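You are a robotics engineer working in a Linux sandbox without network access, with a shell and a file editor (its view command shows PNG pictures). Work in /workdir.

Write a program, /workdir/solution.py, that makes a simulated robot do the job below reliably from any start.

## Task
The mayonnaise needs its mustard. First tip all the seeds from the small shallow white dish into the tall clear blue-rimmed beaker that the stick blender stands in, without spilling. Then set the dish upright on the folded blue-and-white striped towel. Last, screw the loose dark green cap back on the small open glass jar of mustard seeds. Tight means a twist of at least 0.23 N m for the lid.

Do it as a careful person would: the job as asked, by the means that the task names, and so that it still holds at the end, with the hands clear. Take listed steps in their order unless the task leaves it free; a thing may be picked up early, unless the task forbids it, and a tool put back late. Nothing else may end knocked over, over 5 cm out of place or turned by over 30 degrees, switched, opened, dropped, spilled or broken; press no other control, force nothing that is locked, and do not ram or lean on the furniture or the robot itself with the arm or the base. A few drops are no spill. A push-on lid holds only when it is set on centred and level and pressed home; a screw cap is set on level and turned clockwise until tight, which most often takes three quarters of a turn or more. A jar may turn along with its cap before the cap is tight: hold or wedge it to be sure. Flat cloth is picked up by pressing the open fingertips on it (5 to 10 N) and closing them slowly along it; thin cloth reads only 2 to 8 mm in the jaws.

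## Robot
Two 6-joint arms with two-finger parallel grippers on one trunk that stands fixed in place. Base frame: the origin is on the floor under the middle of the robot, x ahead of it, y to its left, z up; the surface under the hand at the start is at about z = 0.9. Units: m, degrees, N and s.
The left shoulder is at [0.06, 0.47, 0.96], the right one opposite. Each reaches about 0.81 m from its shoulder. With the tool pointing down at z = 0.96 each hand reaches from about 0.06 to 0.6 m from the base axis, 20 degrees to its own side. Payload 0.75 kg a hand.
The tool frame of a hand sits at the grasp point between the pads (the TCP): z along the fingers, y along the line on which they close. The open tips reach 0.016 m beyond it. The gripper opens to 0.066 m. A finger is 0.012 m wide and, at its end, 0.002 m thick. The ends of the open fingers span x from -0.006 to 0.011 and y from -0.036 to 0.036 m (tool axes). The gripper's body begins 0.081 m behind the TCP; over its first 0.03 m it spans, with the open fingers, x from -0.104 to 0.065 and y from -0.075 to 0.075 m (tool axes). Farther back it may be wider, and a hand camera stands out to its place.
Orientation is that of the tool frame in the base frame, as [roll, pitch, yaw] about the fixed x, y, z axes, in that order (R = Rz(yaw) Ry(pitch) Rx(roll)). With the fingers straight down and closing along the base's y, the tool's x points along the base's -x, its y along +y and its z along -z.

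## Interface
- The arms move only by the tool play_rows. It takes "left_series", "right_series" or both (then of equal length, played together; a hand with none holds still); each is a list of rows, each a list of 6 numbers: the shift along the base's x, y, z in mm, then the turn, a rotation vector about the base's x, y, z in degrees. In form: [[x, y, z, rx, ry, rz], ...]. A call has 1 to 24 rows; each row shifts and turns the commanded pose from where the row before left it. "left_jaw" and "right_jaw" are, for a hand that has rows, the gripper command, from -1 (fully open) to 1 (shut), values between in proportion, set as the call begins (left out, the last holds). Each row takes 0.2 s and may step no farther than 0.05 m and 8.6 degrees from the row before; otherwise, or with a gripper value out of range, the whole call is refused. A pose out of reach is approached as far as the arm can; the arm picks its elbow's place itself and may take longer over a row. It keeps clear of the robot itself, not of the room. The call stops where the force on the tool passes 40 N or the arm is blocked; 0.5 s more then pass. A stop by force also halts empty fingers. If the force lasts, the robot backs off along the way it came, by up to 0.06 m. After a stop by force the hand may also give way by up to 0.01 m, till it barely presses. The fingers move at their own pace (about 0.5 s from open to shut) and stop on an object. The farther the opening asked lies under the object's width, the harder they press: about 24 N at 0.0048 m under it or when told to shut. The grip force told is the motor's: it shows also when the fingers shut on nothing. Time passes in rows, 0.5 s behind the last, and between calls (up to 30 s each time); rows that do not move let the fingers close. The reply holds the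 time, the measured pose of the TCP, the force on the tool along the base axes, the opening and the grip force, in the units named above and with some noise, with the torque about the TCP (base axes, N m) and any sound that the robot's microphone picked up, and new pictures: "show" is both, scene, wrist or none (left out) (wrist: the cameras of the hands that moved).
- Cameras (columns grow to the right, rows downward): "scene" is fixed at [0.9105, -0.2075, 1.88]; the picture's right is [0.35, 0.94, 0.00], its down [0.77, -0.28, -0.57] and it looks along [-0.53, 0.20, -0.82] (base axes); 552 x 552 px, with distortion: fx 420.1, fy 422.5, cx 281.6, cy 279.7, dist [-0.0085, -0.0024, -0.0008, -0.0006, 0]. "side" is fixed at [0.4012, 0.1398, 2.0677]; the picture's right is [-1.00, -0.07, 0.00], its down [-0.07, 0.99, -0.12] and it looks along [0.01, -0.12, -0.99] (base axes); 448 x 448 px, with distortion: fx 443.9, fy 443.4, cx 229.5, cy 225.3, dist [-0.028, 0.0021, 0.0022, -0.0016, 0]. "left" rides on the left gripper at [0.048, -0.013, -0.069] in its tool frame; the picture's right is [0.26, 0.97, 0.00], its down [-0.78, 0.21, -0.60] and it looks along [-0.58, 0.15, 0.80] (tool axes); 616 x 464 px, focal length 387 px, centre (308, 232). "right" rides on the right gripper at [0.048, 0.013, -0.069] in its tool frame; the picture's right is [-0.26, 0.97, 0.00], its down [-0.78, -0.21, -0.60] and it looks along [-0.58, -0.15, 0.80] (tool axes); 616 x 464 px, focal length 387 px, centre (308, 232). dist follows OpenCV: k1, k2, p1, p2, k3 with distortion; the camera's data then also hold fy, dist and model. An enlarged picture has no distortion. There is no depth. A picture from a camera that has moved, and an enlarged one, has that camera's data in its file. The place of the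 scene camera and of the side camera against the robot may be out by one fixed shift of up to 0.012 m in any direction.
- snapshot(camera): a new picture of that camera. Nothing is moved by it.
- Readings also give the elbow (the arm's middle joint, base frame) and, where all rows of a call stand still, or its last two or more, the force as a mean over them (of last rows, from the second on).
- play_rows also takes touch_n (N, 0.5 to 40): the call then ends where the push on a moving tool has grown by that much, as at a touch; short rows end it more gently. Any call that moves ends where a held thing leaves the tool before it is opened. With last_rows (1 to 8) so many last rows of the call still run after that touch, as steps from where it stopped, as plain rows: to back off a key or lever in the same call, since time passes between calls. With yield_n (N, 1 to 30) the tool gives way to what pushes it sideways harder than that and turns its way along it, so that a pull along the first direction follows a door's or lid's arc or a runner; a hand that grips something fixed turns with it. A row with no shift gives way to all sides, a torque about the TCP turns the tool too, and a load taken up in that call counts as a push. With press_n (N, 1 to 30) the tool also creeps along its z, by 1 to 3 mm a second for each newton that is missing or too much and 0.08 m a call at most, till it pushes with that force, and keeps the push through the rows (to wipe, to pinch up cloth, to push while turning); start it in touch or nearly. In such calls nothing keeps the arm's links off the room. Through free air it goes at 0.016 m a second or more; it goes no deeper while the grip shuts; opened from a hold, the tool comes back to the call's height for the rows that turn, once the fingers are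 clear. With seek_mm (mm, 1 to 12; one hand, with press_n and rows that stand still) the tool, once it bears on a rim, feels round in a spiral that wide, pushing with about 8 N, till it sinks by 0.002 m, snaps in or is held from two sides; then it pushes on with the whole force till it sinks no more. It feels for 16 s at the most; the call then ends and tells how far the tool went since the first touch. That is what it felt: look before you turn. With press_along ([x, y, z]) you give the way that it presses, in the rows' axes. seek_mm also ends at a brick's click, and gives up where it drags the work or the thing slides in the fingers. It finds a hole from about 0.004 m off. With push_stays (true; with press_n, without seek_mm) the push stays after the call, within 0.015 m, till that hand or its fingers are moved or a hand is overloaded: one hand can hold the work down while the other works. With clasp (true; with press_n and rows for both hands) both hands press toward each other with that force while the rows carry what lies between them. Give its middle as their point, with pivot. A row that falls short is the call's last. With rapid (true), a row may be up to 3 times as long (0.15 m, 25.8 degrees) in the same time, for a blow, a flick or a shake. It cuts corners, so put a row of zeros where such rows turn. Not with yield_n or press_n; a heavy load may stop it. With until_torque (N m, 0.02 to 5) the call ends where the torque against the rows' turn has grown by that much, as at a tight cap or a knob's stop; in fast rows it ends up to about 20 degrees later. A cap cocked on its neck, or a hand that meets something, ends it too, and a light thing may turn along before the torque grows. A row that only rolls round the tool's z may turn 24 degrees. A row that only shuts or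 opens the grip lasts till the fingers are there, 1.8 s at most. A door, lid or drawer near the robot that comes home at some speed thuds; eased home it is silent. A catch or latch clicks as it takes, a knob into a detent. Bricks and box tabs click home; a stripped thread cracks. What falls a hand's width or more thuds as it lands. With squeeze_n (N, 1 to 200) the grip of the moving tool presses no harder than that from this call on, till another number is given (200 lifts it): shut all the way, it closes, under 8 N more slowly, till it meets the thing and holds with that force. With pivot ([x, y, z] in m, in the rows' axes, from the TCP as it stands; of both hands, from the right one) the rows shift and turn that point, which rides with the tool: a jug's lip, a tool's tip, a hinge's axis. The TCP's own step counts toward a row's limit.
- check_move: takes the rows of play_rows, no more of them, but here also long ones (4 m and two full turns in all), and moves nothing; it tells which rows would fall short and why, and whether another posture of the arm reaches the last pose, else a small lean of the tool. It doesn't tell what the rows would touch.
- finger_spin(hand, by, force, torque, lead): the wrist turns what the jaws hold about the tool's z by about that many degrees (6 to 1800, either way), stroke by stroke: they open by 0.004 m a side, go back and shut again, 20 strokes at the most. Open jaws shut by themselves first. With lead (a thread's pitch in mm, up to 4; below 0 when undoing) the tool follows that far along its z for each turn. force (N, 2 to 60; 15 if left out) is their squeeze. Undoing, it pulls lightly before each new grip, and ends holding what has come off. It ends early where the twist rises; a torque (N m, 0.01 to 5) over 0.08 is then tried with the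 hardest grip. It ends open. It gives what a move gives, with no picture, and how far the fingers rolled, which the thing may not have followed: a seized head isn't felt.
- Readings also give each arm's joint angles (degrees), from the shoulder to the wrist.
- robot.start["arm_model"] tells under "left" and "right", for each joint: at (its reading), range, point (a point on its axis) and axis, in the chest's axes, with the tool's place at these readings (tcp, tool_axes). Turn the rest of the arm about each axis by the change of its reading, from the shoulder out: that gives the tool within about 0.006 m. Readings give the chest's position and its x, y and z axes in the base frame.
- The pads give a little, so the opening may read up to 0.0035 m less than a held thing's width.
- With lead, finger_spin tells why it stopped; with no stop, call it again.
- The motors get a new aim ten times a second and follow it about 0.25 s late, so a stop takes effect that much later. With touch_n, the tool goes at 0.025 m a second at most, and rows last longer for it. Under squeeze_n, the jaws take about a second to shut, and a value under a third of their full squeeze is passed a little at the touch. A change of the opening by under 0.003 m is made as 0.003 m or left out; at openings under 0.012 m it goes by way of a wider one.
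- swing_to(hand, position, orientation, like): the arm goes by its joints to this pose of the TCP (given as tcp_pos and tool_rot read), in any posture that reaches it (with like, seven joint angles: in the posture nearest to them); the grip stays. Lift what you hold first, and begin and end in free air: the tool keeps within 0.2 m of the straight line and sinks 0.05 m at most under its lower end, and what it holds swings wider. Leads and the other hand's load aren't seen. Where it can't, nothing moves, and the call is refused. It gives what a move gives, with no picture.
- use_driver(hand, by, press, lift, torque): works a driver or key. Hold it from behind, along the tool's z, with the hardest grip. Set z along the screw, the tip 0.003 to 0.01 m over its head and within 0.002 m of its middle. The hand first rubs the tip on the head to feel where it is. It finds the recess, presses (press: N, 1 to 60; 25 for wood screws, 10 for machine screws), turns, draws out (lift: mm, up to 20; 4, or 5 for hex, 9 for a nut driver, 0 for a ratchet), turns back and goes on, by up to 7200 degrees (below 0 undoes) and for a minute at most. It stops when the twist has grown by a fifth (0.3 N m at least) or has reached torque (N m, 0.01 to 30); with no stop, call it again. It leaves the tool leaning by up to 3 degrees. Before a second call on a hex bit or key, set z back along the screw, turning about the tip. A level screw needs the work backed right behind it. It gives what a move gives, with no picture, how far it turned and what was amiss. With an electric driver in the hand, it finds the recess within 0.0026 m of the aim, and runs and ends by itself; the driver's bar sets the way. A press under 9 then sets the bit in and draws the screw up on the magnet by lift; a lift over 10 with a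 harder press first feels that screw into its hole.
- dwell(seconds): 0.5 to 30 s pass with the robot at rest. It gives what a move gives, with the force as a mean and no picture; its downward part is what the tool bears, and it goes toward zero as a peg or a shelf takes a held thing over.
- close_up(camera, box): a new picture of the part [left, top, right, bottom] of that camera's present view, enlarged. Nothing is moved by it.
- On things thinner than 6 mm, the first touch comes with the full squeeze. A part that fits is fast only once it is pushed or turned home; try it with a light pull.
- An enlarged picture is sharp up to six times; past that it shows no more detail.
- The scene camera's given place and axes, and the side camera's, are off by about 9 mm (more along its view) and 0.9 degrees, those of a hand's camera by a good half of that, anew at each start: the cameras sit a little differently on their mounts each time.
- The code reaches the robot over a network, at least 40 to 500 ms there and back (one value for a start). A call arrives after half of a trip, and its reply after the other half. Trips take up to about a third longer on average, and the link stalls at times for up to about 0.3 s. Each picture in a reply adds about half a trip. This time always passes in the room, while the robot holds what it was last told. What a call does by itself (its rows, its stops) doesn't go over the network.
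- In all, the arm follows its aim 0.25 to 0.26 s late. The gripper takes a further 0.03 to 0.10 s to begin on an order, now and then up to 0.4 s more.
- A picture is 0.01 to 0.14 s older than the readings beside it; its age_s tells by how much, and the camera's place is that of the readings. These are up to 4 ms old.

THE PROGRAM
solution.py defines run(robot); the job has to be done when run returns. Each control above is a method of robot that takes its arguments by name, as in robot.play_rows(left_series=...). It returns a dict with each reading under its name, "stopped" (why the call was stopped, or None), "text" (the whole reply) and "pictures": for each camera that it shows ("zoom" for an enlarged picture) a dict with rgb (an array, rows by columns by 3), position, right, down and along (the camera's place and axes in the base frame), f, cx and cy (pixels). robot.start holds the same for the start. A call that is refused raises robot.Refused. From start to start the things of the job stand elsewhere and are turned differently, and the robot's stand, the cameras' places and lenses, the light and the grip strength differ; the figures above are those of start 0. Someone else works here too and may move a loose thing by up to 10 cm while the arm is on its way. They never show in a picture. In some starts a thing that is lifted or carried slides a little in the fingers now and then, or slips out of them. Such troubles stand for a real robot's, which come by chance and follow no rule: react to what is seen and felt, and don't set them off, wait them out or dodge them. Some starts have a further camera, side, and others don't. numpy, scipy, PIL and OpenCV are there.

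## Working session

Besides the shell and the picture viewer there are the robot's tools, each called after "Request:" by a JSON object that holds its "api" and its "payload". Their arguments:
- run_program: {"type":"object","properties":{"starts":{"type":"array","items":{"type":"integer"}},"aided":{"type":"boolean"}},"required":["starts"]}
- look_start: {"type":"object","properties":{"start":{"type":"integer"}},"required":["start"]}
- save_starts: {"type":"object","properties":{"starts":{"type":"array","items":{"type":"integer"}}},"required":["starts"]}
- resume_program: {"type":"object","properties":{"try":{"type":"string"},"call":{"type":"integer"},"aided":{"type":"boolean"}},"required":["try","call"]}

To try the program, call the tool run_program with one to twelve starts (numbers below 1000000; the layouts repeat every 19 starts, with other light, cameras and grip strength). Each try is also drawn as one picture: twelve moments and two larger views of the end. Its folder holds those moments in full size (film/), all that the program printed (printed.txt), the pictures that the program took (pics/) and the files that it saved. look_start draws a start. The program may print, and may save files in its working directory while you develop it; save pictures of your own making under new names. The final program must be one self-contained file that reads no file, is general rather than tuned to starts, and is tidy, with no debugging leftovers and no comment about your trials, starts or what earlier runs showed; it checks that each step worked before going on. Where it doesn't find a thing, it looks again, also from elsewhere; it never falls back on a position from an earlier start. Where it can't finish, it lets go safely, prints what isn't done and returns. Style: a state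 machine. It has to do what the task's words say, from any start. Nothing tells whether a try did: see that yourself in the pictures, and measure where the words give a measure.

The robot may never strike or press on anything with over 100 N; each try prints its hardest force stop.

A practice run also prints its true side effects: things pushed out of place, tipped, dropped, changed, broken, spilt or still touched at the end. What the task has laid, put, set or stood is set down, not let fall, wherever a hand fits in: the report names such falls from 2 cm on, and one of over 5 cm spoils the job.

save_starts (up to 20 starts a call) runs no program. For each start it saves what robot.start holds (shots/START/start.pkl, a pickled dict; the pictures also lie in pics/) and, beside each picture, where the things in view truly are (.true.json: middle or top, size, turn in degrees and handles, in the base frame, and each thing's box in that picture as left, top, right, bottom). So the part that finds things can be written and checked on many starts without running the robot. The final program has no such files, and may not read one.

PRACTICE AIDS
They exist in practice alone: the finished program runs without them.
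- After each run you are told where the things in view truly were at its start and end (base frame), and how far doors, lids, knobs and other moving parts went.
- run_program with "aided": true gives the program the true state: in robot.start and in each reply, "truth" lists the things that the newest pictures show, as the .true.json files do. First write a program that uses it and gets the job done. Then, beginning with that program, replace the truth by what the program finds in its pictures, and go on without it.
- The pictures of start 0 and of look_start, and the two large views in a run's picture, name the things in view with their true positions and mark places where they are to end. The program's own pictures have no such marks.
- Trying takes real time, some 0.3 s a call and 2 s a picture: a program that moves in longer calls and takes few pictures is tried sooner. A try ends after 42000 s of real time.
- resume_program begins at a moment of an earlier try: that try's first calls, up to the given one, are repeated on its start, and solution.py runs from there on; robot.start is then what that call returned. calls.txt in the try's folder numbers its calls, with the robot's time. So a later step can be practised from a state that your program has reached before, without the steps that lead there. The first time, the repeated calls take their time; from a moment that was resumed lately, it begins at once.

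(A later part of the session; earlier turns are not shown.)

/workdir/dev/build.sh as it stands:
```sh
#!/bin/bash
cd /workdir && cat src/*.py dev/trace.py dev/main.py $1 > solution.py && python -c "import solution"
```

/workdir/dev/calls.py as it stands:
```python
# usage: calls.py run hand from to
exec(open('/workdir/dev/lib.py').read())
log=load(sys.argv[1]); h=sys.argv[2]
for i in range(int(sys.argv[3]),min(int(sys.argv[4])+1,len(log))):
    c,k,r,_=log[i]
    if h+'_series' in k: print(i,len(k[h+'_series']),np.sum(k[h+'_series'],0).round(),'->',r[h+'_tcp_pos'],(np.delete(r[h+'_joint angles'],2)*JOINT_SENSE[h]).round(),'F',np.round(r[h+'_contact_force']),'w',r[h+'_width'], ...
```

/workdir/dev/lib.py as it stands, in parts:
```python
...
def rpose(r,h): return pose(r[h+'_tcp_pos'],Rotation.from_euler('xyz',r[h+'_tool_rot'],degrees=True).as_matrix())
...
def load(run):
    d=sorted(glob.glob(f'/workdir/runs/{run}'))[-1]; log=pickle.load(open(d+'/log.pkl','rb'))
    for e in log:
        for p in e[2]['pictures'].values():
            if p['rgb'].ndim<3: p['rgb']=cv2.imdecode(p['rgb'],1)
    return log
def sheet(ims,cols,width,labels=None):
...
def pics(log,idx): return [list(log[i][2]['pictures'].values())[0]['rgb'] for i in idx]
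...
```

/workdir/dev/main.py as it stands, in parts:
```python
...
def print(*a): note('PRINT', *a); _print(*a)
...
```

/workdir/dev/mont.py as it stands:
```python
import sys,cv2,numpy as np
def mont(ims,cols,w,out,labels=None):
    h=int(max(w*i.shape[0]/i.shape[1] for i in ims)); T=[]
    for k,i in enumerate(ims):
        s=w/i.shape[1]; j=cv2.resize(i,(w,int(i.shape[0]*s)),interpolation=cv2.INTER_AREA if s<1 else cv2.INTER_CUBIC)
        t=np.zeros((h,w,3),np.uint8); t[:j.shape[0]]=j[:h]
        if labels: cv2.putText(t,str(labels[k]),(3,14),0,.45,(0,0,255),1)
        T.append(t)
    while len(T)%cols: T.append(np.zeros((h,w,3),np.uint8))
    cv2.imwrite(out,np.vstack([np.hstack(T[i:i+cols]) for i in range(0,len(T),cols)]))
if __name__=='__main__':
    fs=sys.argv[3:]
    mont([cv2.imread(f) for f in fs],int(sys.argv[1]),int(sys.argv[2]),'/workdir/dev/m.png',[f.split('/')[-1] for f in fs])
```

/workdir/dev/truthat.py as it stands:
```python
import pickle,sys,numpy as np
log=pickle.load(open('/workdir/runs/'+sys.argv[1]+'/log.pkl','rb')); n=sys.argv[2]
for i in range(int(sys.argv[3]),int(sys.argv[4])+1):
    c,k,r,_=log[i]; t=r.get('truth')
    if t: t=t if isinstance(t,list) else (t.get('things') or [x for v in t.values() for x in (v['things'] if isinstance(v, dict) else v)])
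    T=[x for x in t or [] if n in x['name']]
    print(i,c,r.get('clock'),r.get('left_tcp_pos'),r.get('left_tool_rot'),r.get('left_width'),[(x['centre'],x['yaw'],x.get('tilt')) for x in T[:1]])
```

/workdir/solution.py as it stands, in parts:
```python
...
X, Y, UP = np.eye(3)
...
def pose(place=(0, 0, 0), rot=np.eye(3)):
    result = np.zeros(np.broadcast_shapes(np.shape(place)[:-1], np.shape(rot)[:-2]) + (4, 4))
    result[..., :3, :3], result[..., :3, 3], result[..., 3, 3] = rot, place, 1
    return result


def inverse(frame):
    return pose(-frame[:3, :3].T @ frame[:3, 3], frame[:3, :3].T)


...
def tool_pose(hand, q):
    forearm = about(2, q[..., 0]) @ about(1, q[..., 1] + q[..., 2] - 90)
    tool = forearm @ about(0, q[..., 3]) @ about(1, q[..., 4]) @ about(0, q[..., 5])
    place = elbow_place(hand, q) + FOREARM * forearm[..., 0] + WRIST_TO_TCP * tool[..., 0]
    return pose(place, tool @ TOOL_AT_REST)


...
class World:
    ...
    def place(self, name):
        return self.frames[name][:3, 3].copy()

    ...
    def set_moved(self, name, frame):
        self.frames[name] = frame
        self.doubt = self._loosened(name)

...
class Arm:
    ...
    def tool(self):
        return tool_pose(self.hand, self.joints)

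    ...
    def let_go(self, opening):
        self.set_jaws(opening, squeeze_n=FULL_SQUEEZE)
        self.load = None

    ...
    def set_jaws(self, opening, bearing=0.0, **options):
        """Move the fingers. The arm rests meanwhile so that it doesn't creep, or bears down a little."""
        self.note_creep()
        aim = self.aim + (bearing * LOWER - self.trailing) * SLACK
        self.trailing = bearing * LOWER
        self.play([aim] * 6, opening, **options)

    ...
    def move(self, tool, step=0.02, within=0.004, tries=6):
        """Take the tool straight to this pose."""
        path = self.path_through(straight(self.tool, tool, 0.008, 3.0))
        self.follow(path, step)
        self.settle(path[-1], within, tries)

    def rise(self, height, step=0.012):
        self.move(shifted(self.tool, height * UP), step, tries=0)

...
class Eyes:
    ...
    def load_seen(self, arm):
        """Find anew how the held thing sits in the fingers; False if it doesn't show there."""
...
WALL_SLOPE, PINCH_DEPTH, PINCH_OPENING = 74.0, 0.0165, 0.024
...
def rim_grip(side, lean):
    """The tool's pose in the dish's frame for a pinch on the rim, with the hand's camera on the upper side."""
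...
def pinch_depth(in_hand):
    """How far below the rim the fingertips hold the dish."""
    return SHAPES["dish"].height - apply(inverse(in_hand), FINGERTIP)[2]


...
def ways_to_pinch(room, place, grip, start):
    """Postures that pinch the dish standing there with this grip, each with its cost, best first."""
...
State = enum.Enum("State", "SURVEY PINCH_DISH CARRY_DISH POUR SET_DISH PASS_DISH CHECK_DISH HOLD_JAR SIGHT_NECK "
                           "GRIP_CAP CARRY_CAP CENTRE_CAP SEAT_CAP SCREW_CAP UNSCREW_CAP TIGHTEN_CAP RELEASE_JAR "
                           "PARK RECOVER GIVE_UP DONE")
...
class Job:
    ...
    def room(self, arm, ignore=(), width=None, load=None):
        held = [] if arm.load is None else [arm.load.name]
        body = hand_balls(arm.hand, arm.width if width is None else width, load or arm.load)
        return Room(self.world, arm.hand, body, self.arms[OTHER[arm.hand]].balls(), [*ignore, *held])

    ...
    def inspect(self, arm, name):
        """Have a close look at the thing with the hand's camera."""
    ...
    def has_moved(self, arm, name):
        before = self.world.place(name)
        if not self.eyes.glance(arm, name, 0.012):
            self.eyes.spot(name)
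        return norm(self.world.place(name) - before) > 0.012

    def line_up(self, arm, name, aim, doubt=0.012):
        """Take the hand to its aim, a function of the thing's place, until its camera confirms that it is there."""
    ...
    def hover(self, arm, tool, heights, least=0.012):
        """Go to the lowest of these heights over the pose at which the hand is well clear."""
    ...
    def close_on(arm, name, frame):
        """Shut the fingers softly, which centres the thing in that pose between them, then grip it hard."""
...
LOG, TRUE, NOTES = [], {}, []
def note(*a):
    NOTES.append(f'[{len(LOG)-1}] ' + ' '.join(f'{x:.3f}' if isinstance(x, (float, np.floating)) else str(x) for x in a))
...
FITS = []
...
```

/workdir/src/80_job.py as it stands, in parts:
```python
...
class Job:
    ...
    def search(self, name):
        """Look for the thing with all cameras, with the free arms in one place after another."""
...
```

View /workdir/dev/m.png

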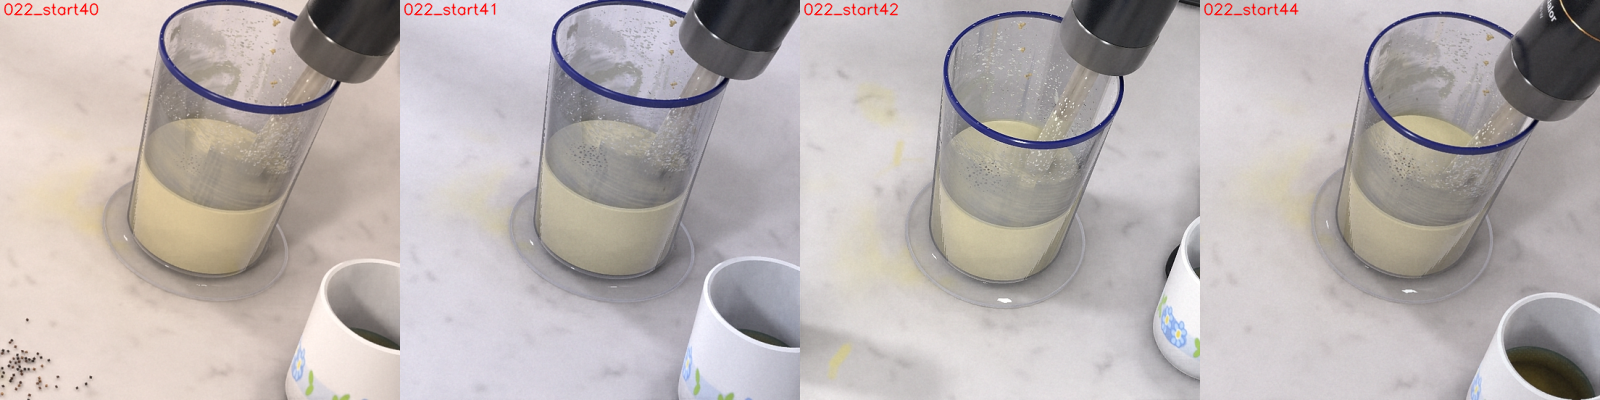

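```bash
cd /workdir && python dev/calls.py 022_start40 left 32 52 2>&1 | tail -20; python dev/truthat.py 022_start40 "dish" 33 48 2>&1 | tail -20; python - <<'E'
exec(open('/workdir/dev/lib.py').read())
log=load('022_start40'); idx=[i for i in range(30,57) if log[i][2]['pictures']]+[140,143,146]
sheet(pics(log,idx),5,320,idx)
E
```

```text
33 6 [-0. -1.  9. -1. -1. -0.] -> [0.4226, 0.1168, 0.9686] [ -38.   12.   99.  -27.   40. -101.] F [-0.  0. -1.] w 0.0246 
34 6 [ -2.   1. -36.   0.   0.  -1.] -> [0.4208, 0.1183, 0.9429] [-38.  14. 102. -30.  36. -96.] F [ 1. -0.  7.] w 0.0246 
36 7 [ -1.  -1. -25.  -0.  -0.  -1.] -> [0.4188, 0.1163, 0.9175] [-38.  16. 104. -35.  32. -90.] F [ 0. -2.  6.] w 0.0246 
37 6 [ 2. -1.  9. -1. -1.  0.] -> [0.4192, 0.1164, 0.9179] [-38.  16. 104. -35.  32. -89.] F [ 0. -1. -0.] w 0.0097 
38 6 [ 0.  0.  0.  0. -0. -0.] -> [0.4196, 0.1163, 0.9182] [-38.  16. 104. -35.  32. -89.] F [-1. -1. -0.] w 0.0121 
39 6 [ 0. -0.  0.  0. -0. -0.] -> [0.42, 0.1162, 0.9182] [-38.  16. 104. -35.  32. -89.] F [-0. -2.  1.] w 0.009 
40 7 [ 1. -1. 39. -1. -1.  0.] -> [0.4208, 0.1162, 0.9441] [-38.  14. 102. -30.  36. -94.] F [ 0. -1. -9.] w 0.0023 
44 22 [105. 109. 149.  -0.  -1.  31.] -> [0.5257, 0.2237, 1.1085] [ -26.    9.   78.   -6.   56. -132.] F [-14.   6.  -6.] w 0.002 
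49 17 [ 50.   8.  23. -47.  22.  -0.] -> [0.5782, 0.2308, 1.1311] [  -8.   22.   68.  -61.   66. -124.] F [-19.   1.  -6.] w 0.002 
50 5 [-9. -1. 12. -1. -1. -1.] -> [0.5752, 0.2293, 1.1318] [  -8.   22.   68.  -62.   67. -123.] F [17. -4.  3.] w 0.002 
52 24 [ 36.  48.   1. -40.  33.  -6.] -> [0.6056, 0.277, 1.1436] [   0.   37.   62.  -99.   86. -142.] F [-18.  -1.  -1.] w 0.0016 
33 play_rows 43.3 [0.4226, 0.1168, 0.9686] [-158.8, -29.1, -106.4] 0.0246 [([0.464, 0.113, 0.915], -144.0, 0)]
34 play_rows 45.3 [0.4208, 0.1183, 0.9429] [-158.3, -28.9, -107.1] 0.0246 [([0.464, 0.113, 0.915], -144.0, 0)]
35 snapshot None None None None [([0.464, 0.113, 0.915], -144.0, 0)]
36 play_rows 48.2 [0.4188, 0.1163, 0.9175] [-157.8, -29.4, -108.5] 0.0246 [([0.464, 0.113, 0.915], -144.0, 0)]
37 play_rows 50.8 [0.4192, 0.1164, 0.9179] [-157.6, -29.3, -108.7] 0.0097 [([0.464, 0.114, 0.916], -142.0, 1)]
38 play_rows 52.9 [0.4196, 0.1163, 0.9182] [-157.4, -29.2, -108.8] 0.0121 [([0.464, 0.114, 0.915], -142.0, 0)]
39 play_rows 55.0 [0.42, 0.1162, 0.9182] [-157.2, -29.2, -109.1] 0.009 [([0.464, 0.115, 0.915], -140.0, 1)]
40 play_rows 57.1 [0.4208, 0.1162, 0.9441] [-157.7, -28.9, -108.5] 0.0023 [([0.466, 0.109, 0.931], -146.0, 5)]
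41 snapshot None None None None [([0.466, 0.109, 0.931], -146.0, 5)]
42 snapshot None None None None [([0.466, 0.109, 0.932], -146.0, 5)]
43 close_up None None None None [([0.467, 0.109, 0.932], -146.0, 5)]
44 play_rows 64.5 [0.5257, 0.2237, 1.1085] [-154.2, -28.8, -79.2] 0.002 [([0.569, 0.238, 1.089], -115.0, 6)]
45 snapshot None None None None [([0.569, 0.238, 1.089], -115.0, 6)]
46 snapshot None None None None [([0.569, 0.238, 1.09], -115.0, 6)]
47 snapshot None None None None [([0.569, 0.238, 1.09], -115.0, 6)]
48 close_up None None None None [([0.569, 0.238, 1.09], -115.0, 6)]
```

View /workdir/dev/m.png

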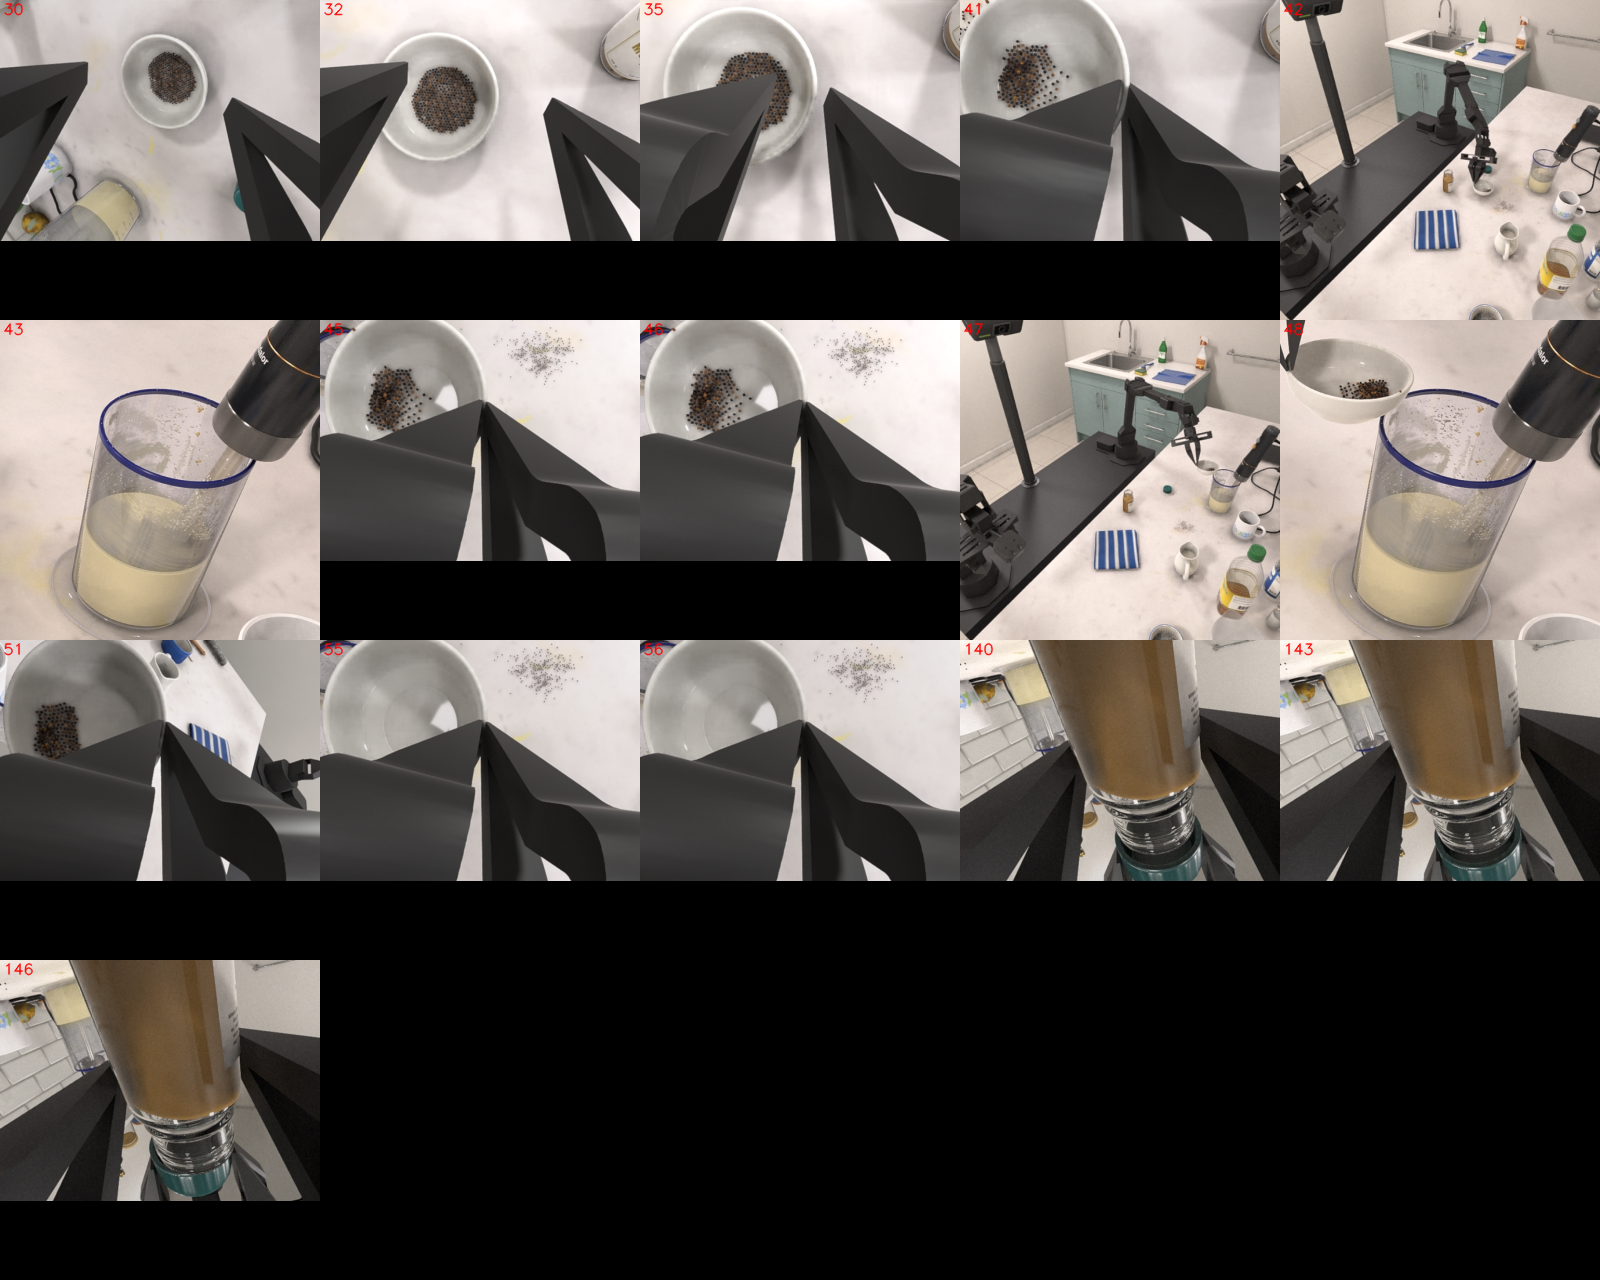

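```bash
cd /workdir && cat > dev/t71.py <<'E'
exec(open('/workdir/dev/lib.py').read())
import os,re
for d in sorted(sum([glob.glob('/workdir/runs/'+a) for a in sys.argv[1:]],[])):
    run=os.path.basename(d)
    try: log=pickle.load(open(d+'/log.pkl','rb'))
    except Exception: continue
    notes=open(d+'/notes.txt').read()
    for i,e in enumerate(log):
        if e[1].get('squeeze_n')==2:
            h='left' if 'left_series' in e[1] else 'right'
            if e[2][h+'_width']<.02 and i+4<len(log) and all(h+'_width' in log[k][2] for k in range(i-1,i+4)):
                m=re.search(r'\[%d\] \w*\s?held dish (.*?depth \S+).*?tilt (\d+)(.*)'%(i+4),notes)
                t=rpose(e[2],h)
                print(run[:3],run[9:],h[0],[round(log[k][2][h+'_width']*1e3,1) for k in range(i,i+4)],'z',log[i-1][2][h+'_tcp_pos'][2],'Fz',[round(log[k][2][h+'_contact_force'][2]) for k in (i-1,i,i+2)],f'yz {t[2,1]:.2f} zz {t[2,2]:.2f}',m and (m[1],m[2],m[3][-2:]))
E
python dev/t71.py '017*' '018*' '021*' '022*' 2>&1 | tail -60
```

```text
017 0 l [8.4, 8.4, 10.5, 6.7] z 0.9247 Fz [6, 1, 0] yz -0.24 zz -0.81 ('m0.73 s0.26 w6.7 F24 depth 11.3', '0', ' 7')
017 0 r [8.1, 8.1, 10.3, 7.3] z 0.9352 Fz [5, 0, 3] yz 0.31 zz -0.77 ('m0.84 s0.24 w7.3 F24 depth 14.6', '1', ' 3')
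017 3 l [7.9, 7.9, 9.8, 7.2] z 0.9477 Fz [7, -1, 0] yz 0.20 zz -0.77 ('m1.00 s0.61 w7.2 F33 depth 13.5', '1', ' 1')
017 9 l [8.3, 8.3, 10.4, 7.5] z 0.9345 Fz [4, 1, 0] yz -0.26 zz -0.76 ('m0.91 s0.34 w7.5 F30 depth 13.6', '0', ' 3')
018 11 l [8.6, 10.6, 8.4, 8.2] z 0.9298 Fz [-1, 0, 0] yz -0.30 zz -0.77 ('m0.94 s0.41 w8.2 F33 depth 12.1', '1', ' 3')
018 11 r [8.6, 10.6, 8.4, 8.2] z 0.9406 Fz [5, 0, 0] yz 0.30 zz -0.73 ('m0.93 s0.56 w8.2 F33 depth 16.3', '2', ' 1')
018 14 l [8.2, 10.5, 7.8, 7.8] z 0.9276 Fz [-1, 0, 1] yz -0.27 zz -0.78 ('m0.88 s0.30 w7.8 F23 depth 12.3', '2', ' 1')
018 14 r [8.2, 10.5, 8.2, 8.2] z 0.9291 Fz [5, 0, 0] yz 0.29 zz -0.77 ('m0.92 s0.33 w8.2 F23 depth 15.0', '2', ' 1')
018 15 l [10.1, 12.0, 9.4, 9.1] z 0.9243 Fz [-8, 0, 1] yz -0.27 zz -0.78 ('m0.93 s0.30 w9.1 F28 depth 13.4', '2', ' 2')
018 16 l [10.8, 12.7, 9.7, 8.9] z 0.9202 Fz [4, 1, 1] yz -0.26 zz -0.80 ('m0.80 s0.64 w8.9 F22 depth 12.7', '4', ' 6')
018 16 l [9.2, 11.3, 8.6, 8.6] z 0.9229 Fz [-8, 1, 0] yz -0.25 zz -0.80 ('m0.80 s0.59 w8.6 F22 depth 14.5', '2', ' 1')
018 16 l [9.7, 11.6, 7.8, 7.8] z 0.9413 Fz [-4, 0, 0] yz 0.26 zz -0.78 ('m0.90 s0.60 w7.8 F22 depth 15.1', '0', ' 1')
018 17 l [9.4, 11.5, 8.5, 8.5] z 0.9202 Fz [6, 1, 0] yz -0.29 zz -0.80 ('m0.94 s0.26 w8.5 F33 depth 12.4', '1', ' 2')
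018 18 l [10.6, 13.4, 9.9, 9.6] z 0.9314 Fz [0, 3, 3] yz -0.29 zz -0.76 ('m0.90 s0.44 w9.6 F33 depth 14.0', '2', ' 4')
018 6 l [9.5, 11.8, 7.3, 7.3] z 0.9191 Fz [-6, -1, -1] yz -0.34 zz -0.81 ('m0.33 s0.66 w7.3 F33 depth 12.0', '0', ' 3')
018 6 r [9.8, 12.6, 7.8, 7.8] z 0.9256 Fz [-3, 0, 0] yz 0.22 zz -0.78 ('m0.91 s0.27 w7.8 F33 depth 15.1', '0', ' 3')
018 8 l [9.9, 13.0, 9.4, 9.0] z 0.9281 Fz [0, 0, 1] yz -0.28 zz -0.77 ('m0.87 s0.66 w9.0 F23 depth 12.0', '4', ' 5')
021 39 l [9.0, 10.9, 8.7, 8.7] z 0.9219 Fz [-8, 0, 1] yz -0.29 zz -0.80 ('m0.96 s0.36 w8.7 F29 depth 13.4', '1', '| ')
021 39 r [9.3, 11.2, 8.7, 8.1] z 0.9337 Fz [6, 0, 0] yz 0.27 zz -0.75 ('m0.91 s0.31 w8.1 F29 depth 13.3', '2', '| ')
021 40 l [9.7, 11.7, 9.0, 8.6] z 0.9187 Fz [4, 0, 2] yz -0.33 zz -0.81 ('m0.97 s0.35 w8.6 F33 depth 12.7', '2', '| ')
021 41 l [10.1, 10.1, 9.8, 9.5] z 0.917 Fz [7, 1, 1] yz -0.29 zz -0.82 ('m0.98 s0.32 w9.5 F18 depth 15.4', '2', '| ')
021 42 l [8.9, 11.0, 8.6, 8.4] z 0.9229 Fz [6, 1, 1] yz -0.22 zz -0.79 ('m0.95 s0.55 w8.4 F26 depth 12.2', '2', '| ')
021 42 r [8.6, 10.6, 7.8, 7.8] z 0.9183 Fz [6, 0, 1] yz 0.24 zz -0.82 ('m0.91 s0.33 w7.8 F26 depth 17.6', '3', '| ')
021 43 l [9.9, 12.9, 8.7, 8.7] z 0.9211 Fz [6, 0, 0] yz -0.27 zz -0.81 ('m0.95 s0.34 w8.7 F22 depth 12.4', '2', '| ')
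021 43 r [9.0, 11.1, 8.7, 8.7] z 0.9315 Fz [6, 0, -1] yz 0.31 zz -0.77 ('m0.94 s0.58 w8.7 F22 depth 15.4', '2', '| ')
021 44 l [9.9, 12.9, 9.5, 8.7] z 0.9187 Fz [6, -1, 2] yz -0.33 zz -0.82 ('m0.94 s0.29 w8.7 F33 depth 13.6', '1', '| ')
021 44 r [8.7, 11.0, 8.4, 8.4] z 0.9264 Fz [6, 1, 4] yz 0.23 zz -0.77 ('m0.95 s0.33 w8.4 F33 depth 18.0', '2', '| ')
021 45 l [9.7, 12.8, 9.0, 9.0] z 0.9221 Fz [5, 2, 2] yz -0.32 zz -0.80 ('m0.97 s0.40 w9.0 F33 depth 14.9', '1', '| ')
021 45 r [7.6, 9.2, 6.7, 6.7] z 0.9179 Fz [6, 0, 3] yz 0.23 zz -0.82 ('m0.88 s0.53 w6.7 F33 depth 14.9', '1', '| ')
021 46 l [8.5, 10.8, 7.7, 7.7] z 0.929 Fz [-7, 0, 0] yz -0.29 zz -0.77 ('m0.82 s0.34 w7.7 F34 depth 14.3', '2', '| ')
021 47 l [10.7, 12.6, 9.2, 9.2] z 0.9305 Fz [4, 0, 1] yz -0.25 zz -0.76 ('m0.94 s0.38 w9.2 F26 depth 14.9', '2', '| ')
021 48 l [9.2, 11.6, 8.8, 8.8] z 0.9215 Fz [-2, 0, -1] yz -0.30 zz -0.80 ('m0.98 s0.47 w8.8 F33 depth 13.3', '1', '| ')
021 48 r [8.2, 9.5, 7.5, 7.5] z 0.9308 Fz [6, -1, 0] yz 0.29 zz -0.77 ('m0.93 s0.24 w7.5 F33 depth 14.4', '1', '| ')
022 40 l [9.7, 12.1, 9.0, 2.3] z 0.9175 Fz [6, 0, 1] yz -0.33 zz -0.81 ('m0.90 s0.26 w2.3 F34 depth 11.6', '2', ' 5')
022 41 l [10.1, 13.3, 9.5, 9.5] z 0.917 Fz [7, 2, 0] yz -0.29 zz -0.82 ('m0.98 s0.32 w9.5 F20 depth 15.4', '1', ' 1')
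022 42 l [8.7, 10.8, 8.6, 8.4] z 0.9234 Fz [6, 0, 2] yz -0.21 zz -0.79 ('m0.92 s0.55 w8.4 F26 depth 13.0', '2', ' 2')
022 42 r [9.9, 12.9, 9.1, 9.1] z 0.9165 Fz [5, 0, 1] yz 0.26 zz -0.83 ('m0.93 s0.58 w9.1 F26 depth 13.1', '1', ' 3')
022 44 l [8.4, 10.3, 8.0, 8.0] z 0.92 Fz [2, 1, 1] yz -0.34 zz -0.81 ('m0.94 s0.27 w8.0 F32 depth 12.9', '1', ' 1')
022 44 r [8.0, 9.1, 7.6, 7.6] z 0.9233 Fz [-7, 0, 1] yz 0.23 zz -0.78 ('m0.89 s0.48 w7.6 F33 depth 14.8', '1', ' 1')
```

```bash
cd /workdir && for f in runs/0*/notes.txt; do grep -o "held dish m[0-9.]* s[0-9.]* w[0-9.]* F[0-9]*" $f | awk -v r=$(basename $(dirname $f)) '{w=substr($5,2); s=s" "w; F=$6} END{if (s) print r, F, s}'; done | cut -c1-110
```

```text
009_start8 F23  7.4 7.4
010_start1 F33  2.9
010_start3 F33  7.4 7.4 7.4 7.4 7.4 7.4 7.4 6.5 6.2 6.2 3.6 3.6
010_start8 F23  7.7 7.7 7.7 3.4 3.4 3.2 2.6 2.6 2.1 2.1 2.1 1.9
011_start1 F33  7.5 7.5 7.5 7.0 2.1 2.1 2.1 2.1
011_start10 F28  5.0 3.9 3.9 2.2 2.2
011_start7 F33  7.7 7.7 7.7 7.7 7.7 2.6 2.6
012_start12 F33  3.2 3.2 2.6 2.2 1.9 2.9 2.6 2.6
012_start9 F30  7.5 7.5 7.5 7.5 7.3
016_start0 F23  6.7 6.7 2.7 2.7 2.7 7.0 7.0 3.8 3.8 3.8 3.8 3.0 3.0 3.0
016_start3 F15  7.9 7.9 7.9 7.9 7.9 2.6
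016_start4 F33  3.0 3.0 3.0 4.2 3.6 3.6 3.6 3.6 3.6 2.5 2.4 2.4
016_start9 F30  7.3 7.1 7.1 7.0 7.0 7.0
017_start0 F24  3.0 3.0 6.7 6.7 6.7 3.8 3.8 3.8 7.3 7.3 7.3
017_start3 F33  7.2 3.6 2.9 1.7 1.7 7.2 7.2 7.2
017_start4 F34  3.1 3.0 3.0 3.0 3.0 2.9 2.9 2.9 2.9
017_start9 F30  7.5 7.5 7.5 7.3 7.3 7.3
018_start11 F33  8.2 8.2 8.2 8.2 8.2 8.2
018_start14 F24  7.8 7.8 7.8 7.8 8.2 8.2
018_start15 F28  9.1 9.1 9.1 9.1
018_start16 F22  8.9 8.6 8.6 8.4 8.4 2.4 1.9 7.8 7.8
018_start17 F33  8.5 8.3 8.3 8.3
018_start18 F33  9.6 9.6 9.1 9.0
018_start6 F33  7.3 7.3 7.3 7.3 7.3 7.0 7.0 7.0 7.8 7.8
018_start8 F23  9.0 7.7 7.7 6.6
020_start16 F22  15.9 15.9 2.4 8.9 2.4 2.2 2.2 2.2
021_start39 F29  8.7 8.4 8.4 2.5 2.5 2.5 8.1 8.1 1.9
021_start40 F33  8.6 8.6 8.6 8.6 8.6 7.4
021_start41 F17  9.5 9.5 9.5 9.1 9.1 9.1
021_start42 F26  8.4 8.4 8.4 7.2 7.2 7.2 7.8 7.8 3.6
021_start43 F22  8.7 8.7 8.4 8.4 8.4 8.4 8.7 8.7 8.7
021_start44 F33  8.7 8.7 8.7 8.7 8.7 8.7 8.4 8.4 8.4
021_start45 F33  9.0 8.8 8.8 8.8 8.8 8.5 6.7 6.7 6.7
021_start46 F33  7.7 7.7 7.7 6.8 6.8 2.3
021_start47 F26  9.2 8.5 8.5 8.1 8.1 8.1
021_start48 F33  8.8 8.5 8.5 8.5 8.5 8.5 7.5 7.5 7.5
022_start40 F33  2.3 2.0 2.0 1.6 1.6 1.6
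022_start41 F20  9.5 9.5 9.5 9.1 9.1 9.1
022_start42 F26  8.4 8.4 8.4 8.2 8.2 8.2 9.1 9.1 9.1
022_start44 F34  8.0 8.0 8.0 8.0 8.0 8.0 7.6 7.6 7.6
```

```bash
cd /workdir && python - <<'E'
exec(open('/workdir/dev/lib.py').read())
a=load('021_start40'); b=load('022_start40')
ia=[i for i in range(38,50) if 'left' in a[i][2]['pictures']][:1]
ims=pics(a,ia)+pics(b,[41,55])
sheet([i[40:300,170:430] for i in ims],3,520,['021','022 41','022 55'])
E
```

```text
(no output)
```

View /workdir/dev/m.png

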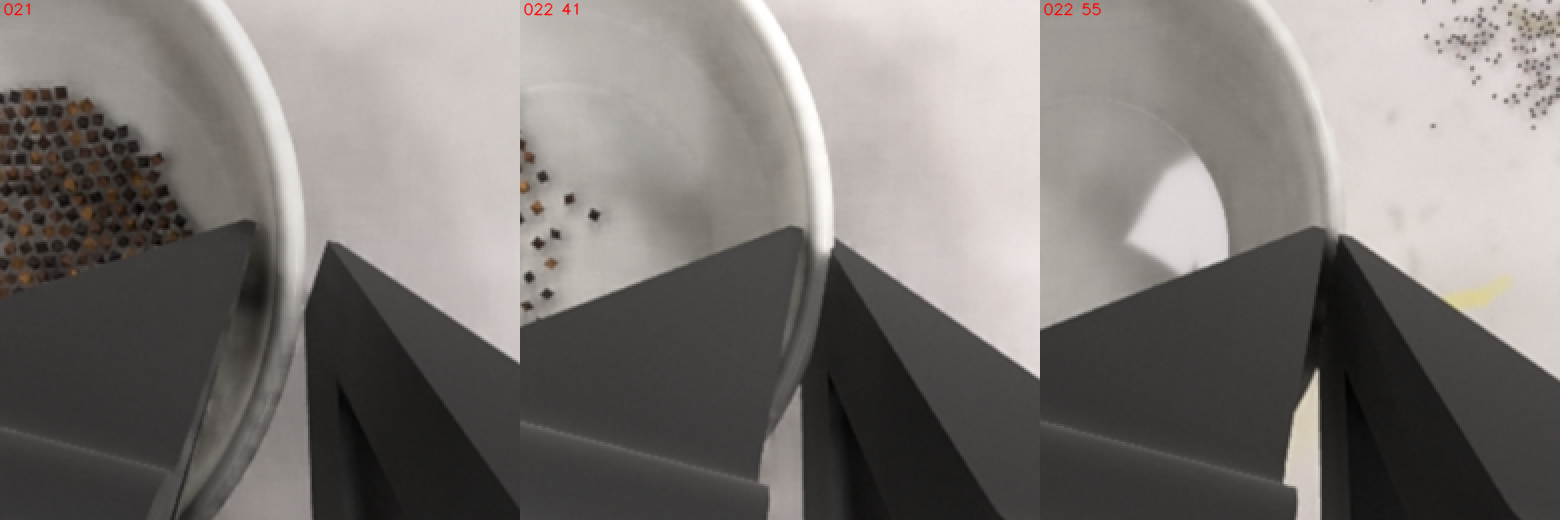

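```bash
cd /workdir && cat > dev/e11.py <<'E'

def _sweep(self):
    global WALL_SLOPE, PINCH_DEPTH
    arm = self.left
    self.inspect(arm, "dish")
    for slope, depth in VARIANTS:
        WALL_SLOPE, PINCH_DEPTH = slope, depth / 1000
        grip = rim_grip(1, 35)
        try:
            q = ways_to_pinch(self.room(arm, ["dish", "towel"], PINCH_OPENING), self.world.place("dish"), grip, arm.joints)[0][1]
            facing = (tool_pose(arm.hand, q) @ inverse(grip))[:3, :3]
            self.hover(arm, tool_pose(arm.hand, q), [0.05, 0.07, 0.1, 0.13])
            self.has_moved(arm, "dish")
            arm.set_jaws(PINCH_OPENING)
            self.line_up(arm, "dish", lambda place: pose(place + (0.008 + PINCH_DEPTH) * UP, facing) @ grip)
            t0 = dict(TRUE['dish'])
            arm.move(pose(self.world.place("dish"), facing) @ grip, 0.008, within=0.0013)
            t1 = dict(TRUE['dish']); n = len(LOG); down = arm.tool
            self.close_on(arm, "dish", arm.tool @ inverse(grip))
            t2 = dict(TRUE['dish']); p2 = arm.tool[:3, 3]
            arm.rise(0.02, 0.008)
            self.eyes.load_seen(arm)
            t3 = TRUE['dish']; rel = lambda a, b, d=0: ((np.array(a['centre']) - b['centre'] - d) * 1e3).round()
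            note('VAR', slope, depth, 'w', [round(LOG[k][2]['left_width'] * 1e3, 1) for k in range(n, n + 4)], 'down', rel(t1, t0), t1.get('tilt'), 'close', rel(t2, t1), t2.get('tilt'),
                 'lift', rel(t3, t2, arm.tool[:3, 3] - p2), t3.get('tilt'), f'fit depth {pinch_depth(arm.load.frame) * 1e3:.1f} m{FITS[-1].match:.2f}')
            arm.move(down, 0.005, within=0.002, tries=1)
        except (Trouble, IndexError) as e:
            note('VAR', slope, depth, repr(e))
        arm.let_go(0.024); arm.rise(0.04); self.world.set_moved('dish', self.world.frames['dish'])
    return State.DONE
Job.pinch_dish = _sweep
VARIANTS = [(74, 16.5), (74, 20), (74, 23), (68, 17), (68, 20), (68, 23), (68, 26), (62, 20), (62, 24), (62, 28), (74, 14), (74, 12), (74, 10), (74, 8), (68, 14), (68, 11), (80, 14), (80, 11)]
E
dev/build.sh dev/e11.py && python -m py_compile solution.py && echo ok
```

```text
ok
```

Request:
{"api": "run_program", "payload": {"starts": [44], "aided": true}}

```text
start 44: the program ran to its end; ended at 497 s after 340 calls; force stops 0; side effects: none; picture: runs/023_start44/film.png
truly, at the start (base frame, m): dish of mustard seeds middle [0.449, 0.107, 0.915], turned 160.0 degrees; blending beaker middle [0.643, 0.278, 0.977], turned -90.0 degrees; folded tea towel middle [0.393, -0.179, 0.908], turned -15.0 degrees; mustard seed jar middle [0.337, 0.205, 0.95], turned 151.0 degrees; lid middle [0.42, 0.25, 0.909], turned -90.0 degrees; top drawer middle [0.479, 0.365, 0.78], slid to 0.0 (shut 0.0, open 0.475); blender turbo key middle [0.695, 0.296, 1.203], slid to -0.0 (shut 0.0, open 0.002); blender shaft middle [0.67, 0.287, 1.0], turned -70.0 degrees; blender on key middle [0.701, 0.298, 1.227], slid to -0.0 (shut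 0.0, open 0.002); stick blender middle [0.719, 0.304, 1.171], turned -70.0 degrees; pestle middle [0.63, -0.62, 0.919], turned -10.0 degrees
truly, at the end (base frame, m): dish of mustard seeds middle [0.451, 0.111, 0.915], turned 137.0 degrees; blending beaker middle [0.643, 0.278, 0.977], turned -90.0 degrees; folded tea towel middle [0.393, -0.179, 0.908], turned -15.0 degrees; mustard seed jar middle [0.337, 0.205, 0.95], turned 151.0 degrees; lid middle [0.42, 0.25, 0.909], turned -90.0 degrees; milk jug middle [0.652, -0.093, 0.95], turned -70.0 degrees; top drawer middle [0.479, 0.365, 0.78], slid to 0.0 (shut 0.0, open 0.475); blender shaft middle [0.67, 0.287, 1.0], turned -70.0 degrees; flowered cup middle [0.778, 0.191, 0.943], turned -70.0 degrees; stick blender middle [0.719, 0.304, 1.171], turned -70.0 degrees; blender turbo key middle [0.695, 0.296, 1.203], slid to -0.0 (shut 0.0, open 0.002); second drawer middle [0.479, 0.365, 0.636], slid to 0.0 (shut 0.0, open 0.475); blender on key middle [0.701, 0.298, 1.227], slid to -0.0 (shut 0.0, open 0.002); pestle middle [0.63, -0.62, 0.919], turned -10.0 degrees
truly, parts that move: top drawer slides from 0 (shut) to 475 (open) mm: 0 at the start, 0 to 0 on the way, 0 at the end; blender turbo key slides from 0 (shut) to 2 (open) mm: -0 at the start, -0 to -0 on the way, -0 at the end; blender on key slides from 0 (shut) to 2 (open) mm: -0 at the start, -0 to -0 on the way, -0 at the end; speed dial turns from 0 (shut) to 160 (open) degrees: 0 at the start, 0 to 0 on the way, 0 at the end; socket switch turns from -9 (shut) to 9 (open) degrees: 9 at the start, 9 to 9 on the way, 9 at the end; second drawer slides from 0 (shut) to 475 (open) mm: 0 at the start, 0 to 0 on the way, 0 at the end; double base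 unit drawer slides from 0 (shut) to 475 (open) mm: 0 at the start, 0 to 0 on the way, 0 at the end
Not done: tipping all the seeds into the beaker.
Not done: setting the dish on the towel.
Not done: screwing the cap tight.
```

```bash
cd /workdir && grep "VAR\|STOP\|Error" runs/023_start44/notes.txt
```

```text
[46] VAR 74 16.500 w [9.5, 11.4, 8.7, 8.7] down [0. 0. 0.] 0 close [ 0. -2.  0.] 1 lift [-0.  0. -0.] 0 fit depth 15.5 m0.92
[62] VAR 74 20 w [11.0, 14.1, 9.9, 9.1] down [0. 0. 0.] 0 close [ 0. -1.  0.] 1 lift [-0. -0. -2.] 4 fit depth 15.4 m0.93
[80] VAR 74 23 w [15.6, 17.9, 10.3, 10.3] down [-1.  1.  0.] 0 close [ 1. -2.  2.] 4 lift [-0. -0. -2.] 6 fit depth 17.8 m0.94
[100] VAR 68 17 w [10.3, 13.3, 9.1, 9.1] down [0. 0. 0.] 0 close [ 1. -3.  1.] 3 lift [ 0. -0. -0.] 3 fit depth 18.6 m0.97
[124] VAR 68 20 w [8.7, 11.0, 8.4, 8.4] down [ 9. -6.  0.] 1 close [-5.  1.  2.] 5 lift [-0. -1.  0.] 4 fit depth 18.6 m0.97
[146] VAR 68 23 w [14.8, 17.9, 10.3, 10.3] down [0. 0. 0.] 0 close [ 1. -4.  1.] 2 lift [-0. -0. -1.] 2 fit depth 21.1 m0.97
[150] VAR 68 26 IndexError('list index out of range')
[169] VAR 62 20 Trouble('the fingers have missed the dish')
[181] VAR 62 24 HeldBack('something is in the way of the left hand')
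[183] VAR 62 28 IndexError('list index out of range')
[198] VAR 74 14 Trouble("the dish isn't where the left hand was to take it")
[225] VAR 74 12 w [7.2, 8.4, 3.4, 3.0] down [0. 0. 0.] 0 close [1. 2. 1.] 2 lift [-1. -0. -3.] 2 fit depth 11.3 m0.93
[241] VAR 74 10 w [3.4, 5.3, 3.0, 3.0] down [0. 0. 0.] 0 close [1. 0. 0.] 0 lift [-1.  1. -2.] 2 fit depth 9.5 m0.95
[257] VAR 74 8 w [3.4, 5.7, 3.0, 3.0] down [0. 0. 0.] 0 close [1. 1. 0.] 0 lift [ 0.  0. -1.] 1 fit depth 8.9 m0.97
[275] VAR 68 14 w [7.2, 8.4, 2.7, 2.7] down [0. 0. 0.] 0 close [ 4. -1.  3.] 7 lift [ 0.  0. -1.] 6 fit depth 15.0 m0.97
[296] VAR 68 11 w [3.0, 4.9, 2.7, 2.7] down [0. 0. 0.] 0 close [5. 1. 4.] 7 lift [ 0. -0.  0.] 6 fit depth 6.6 m0.30
[314] VAR 80 14 w [9.9, 11.8, 8.7, 8.4] down [0. 0. 0.] 0 close [0. 1. 0.] 0 lift [ 1.  0. -3.] 4 fit depth 12.9 m0.95
[333] VAR 80 11 w [4.2, 6.5, 3.8, 3.8] down [0. 0. 0.] 0 close [2. 3. 0.] 1 lift [-1. -1. -2.] 4 fit depth 8.5 m0.91
```

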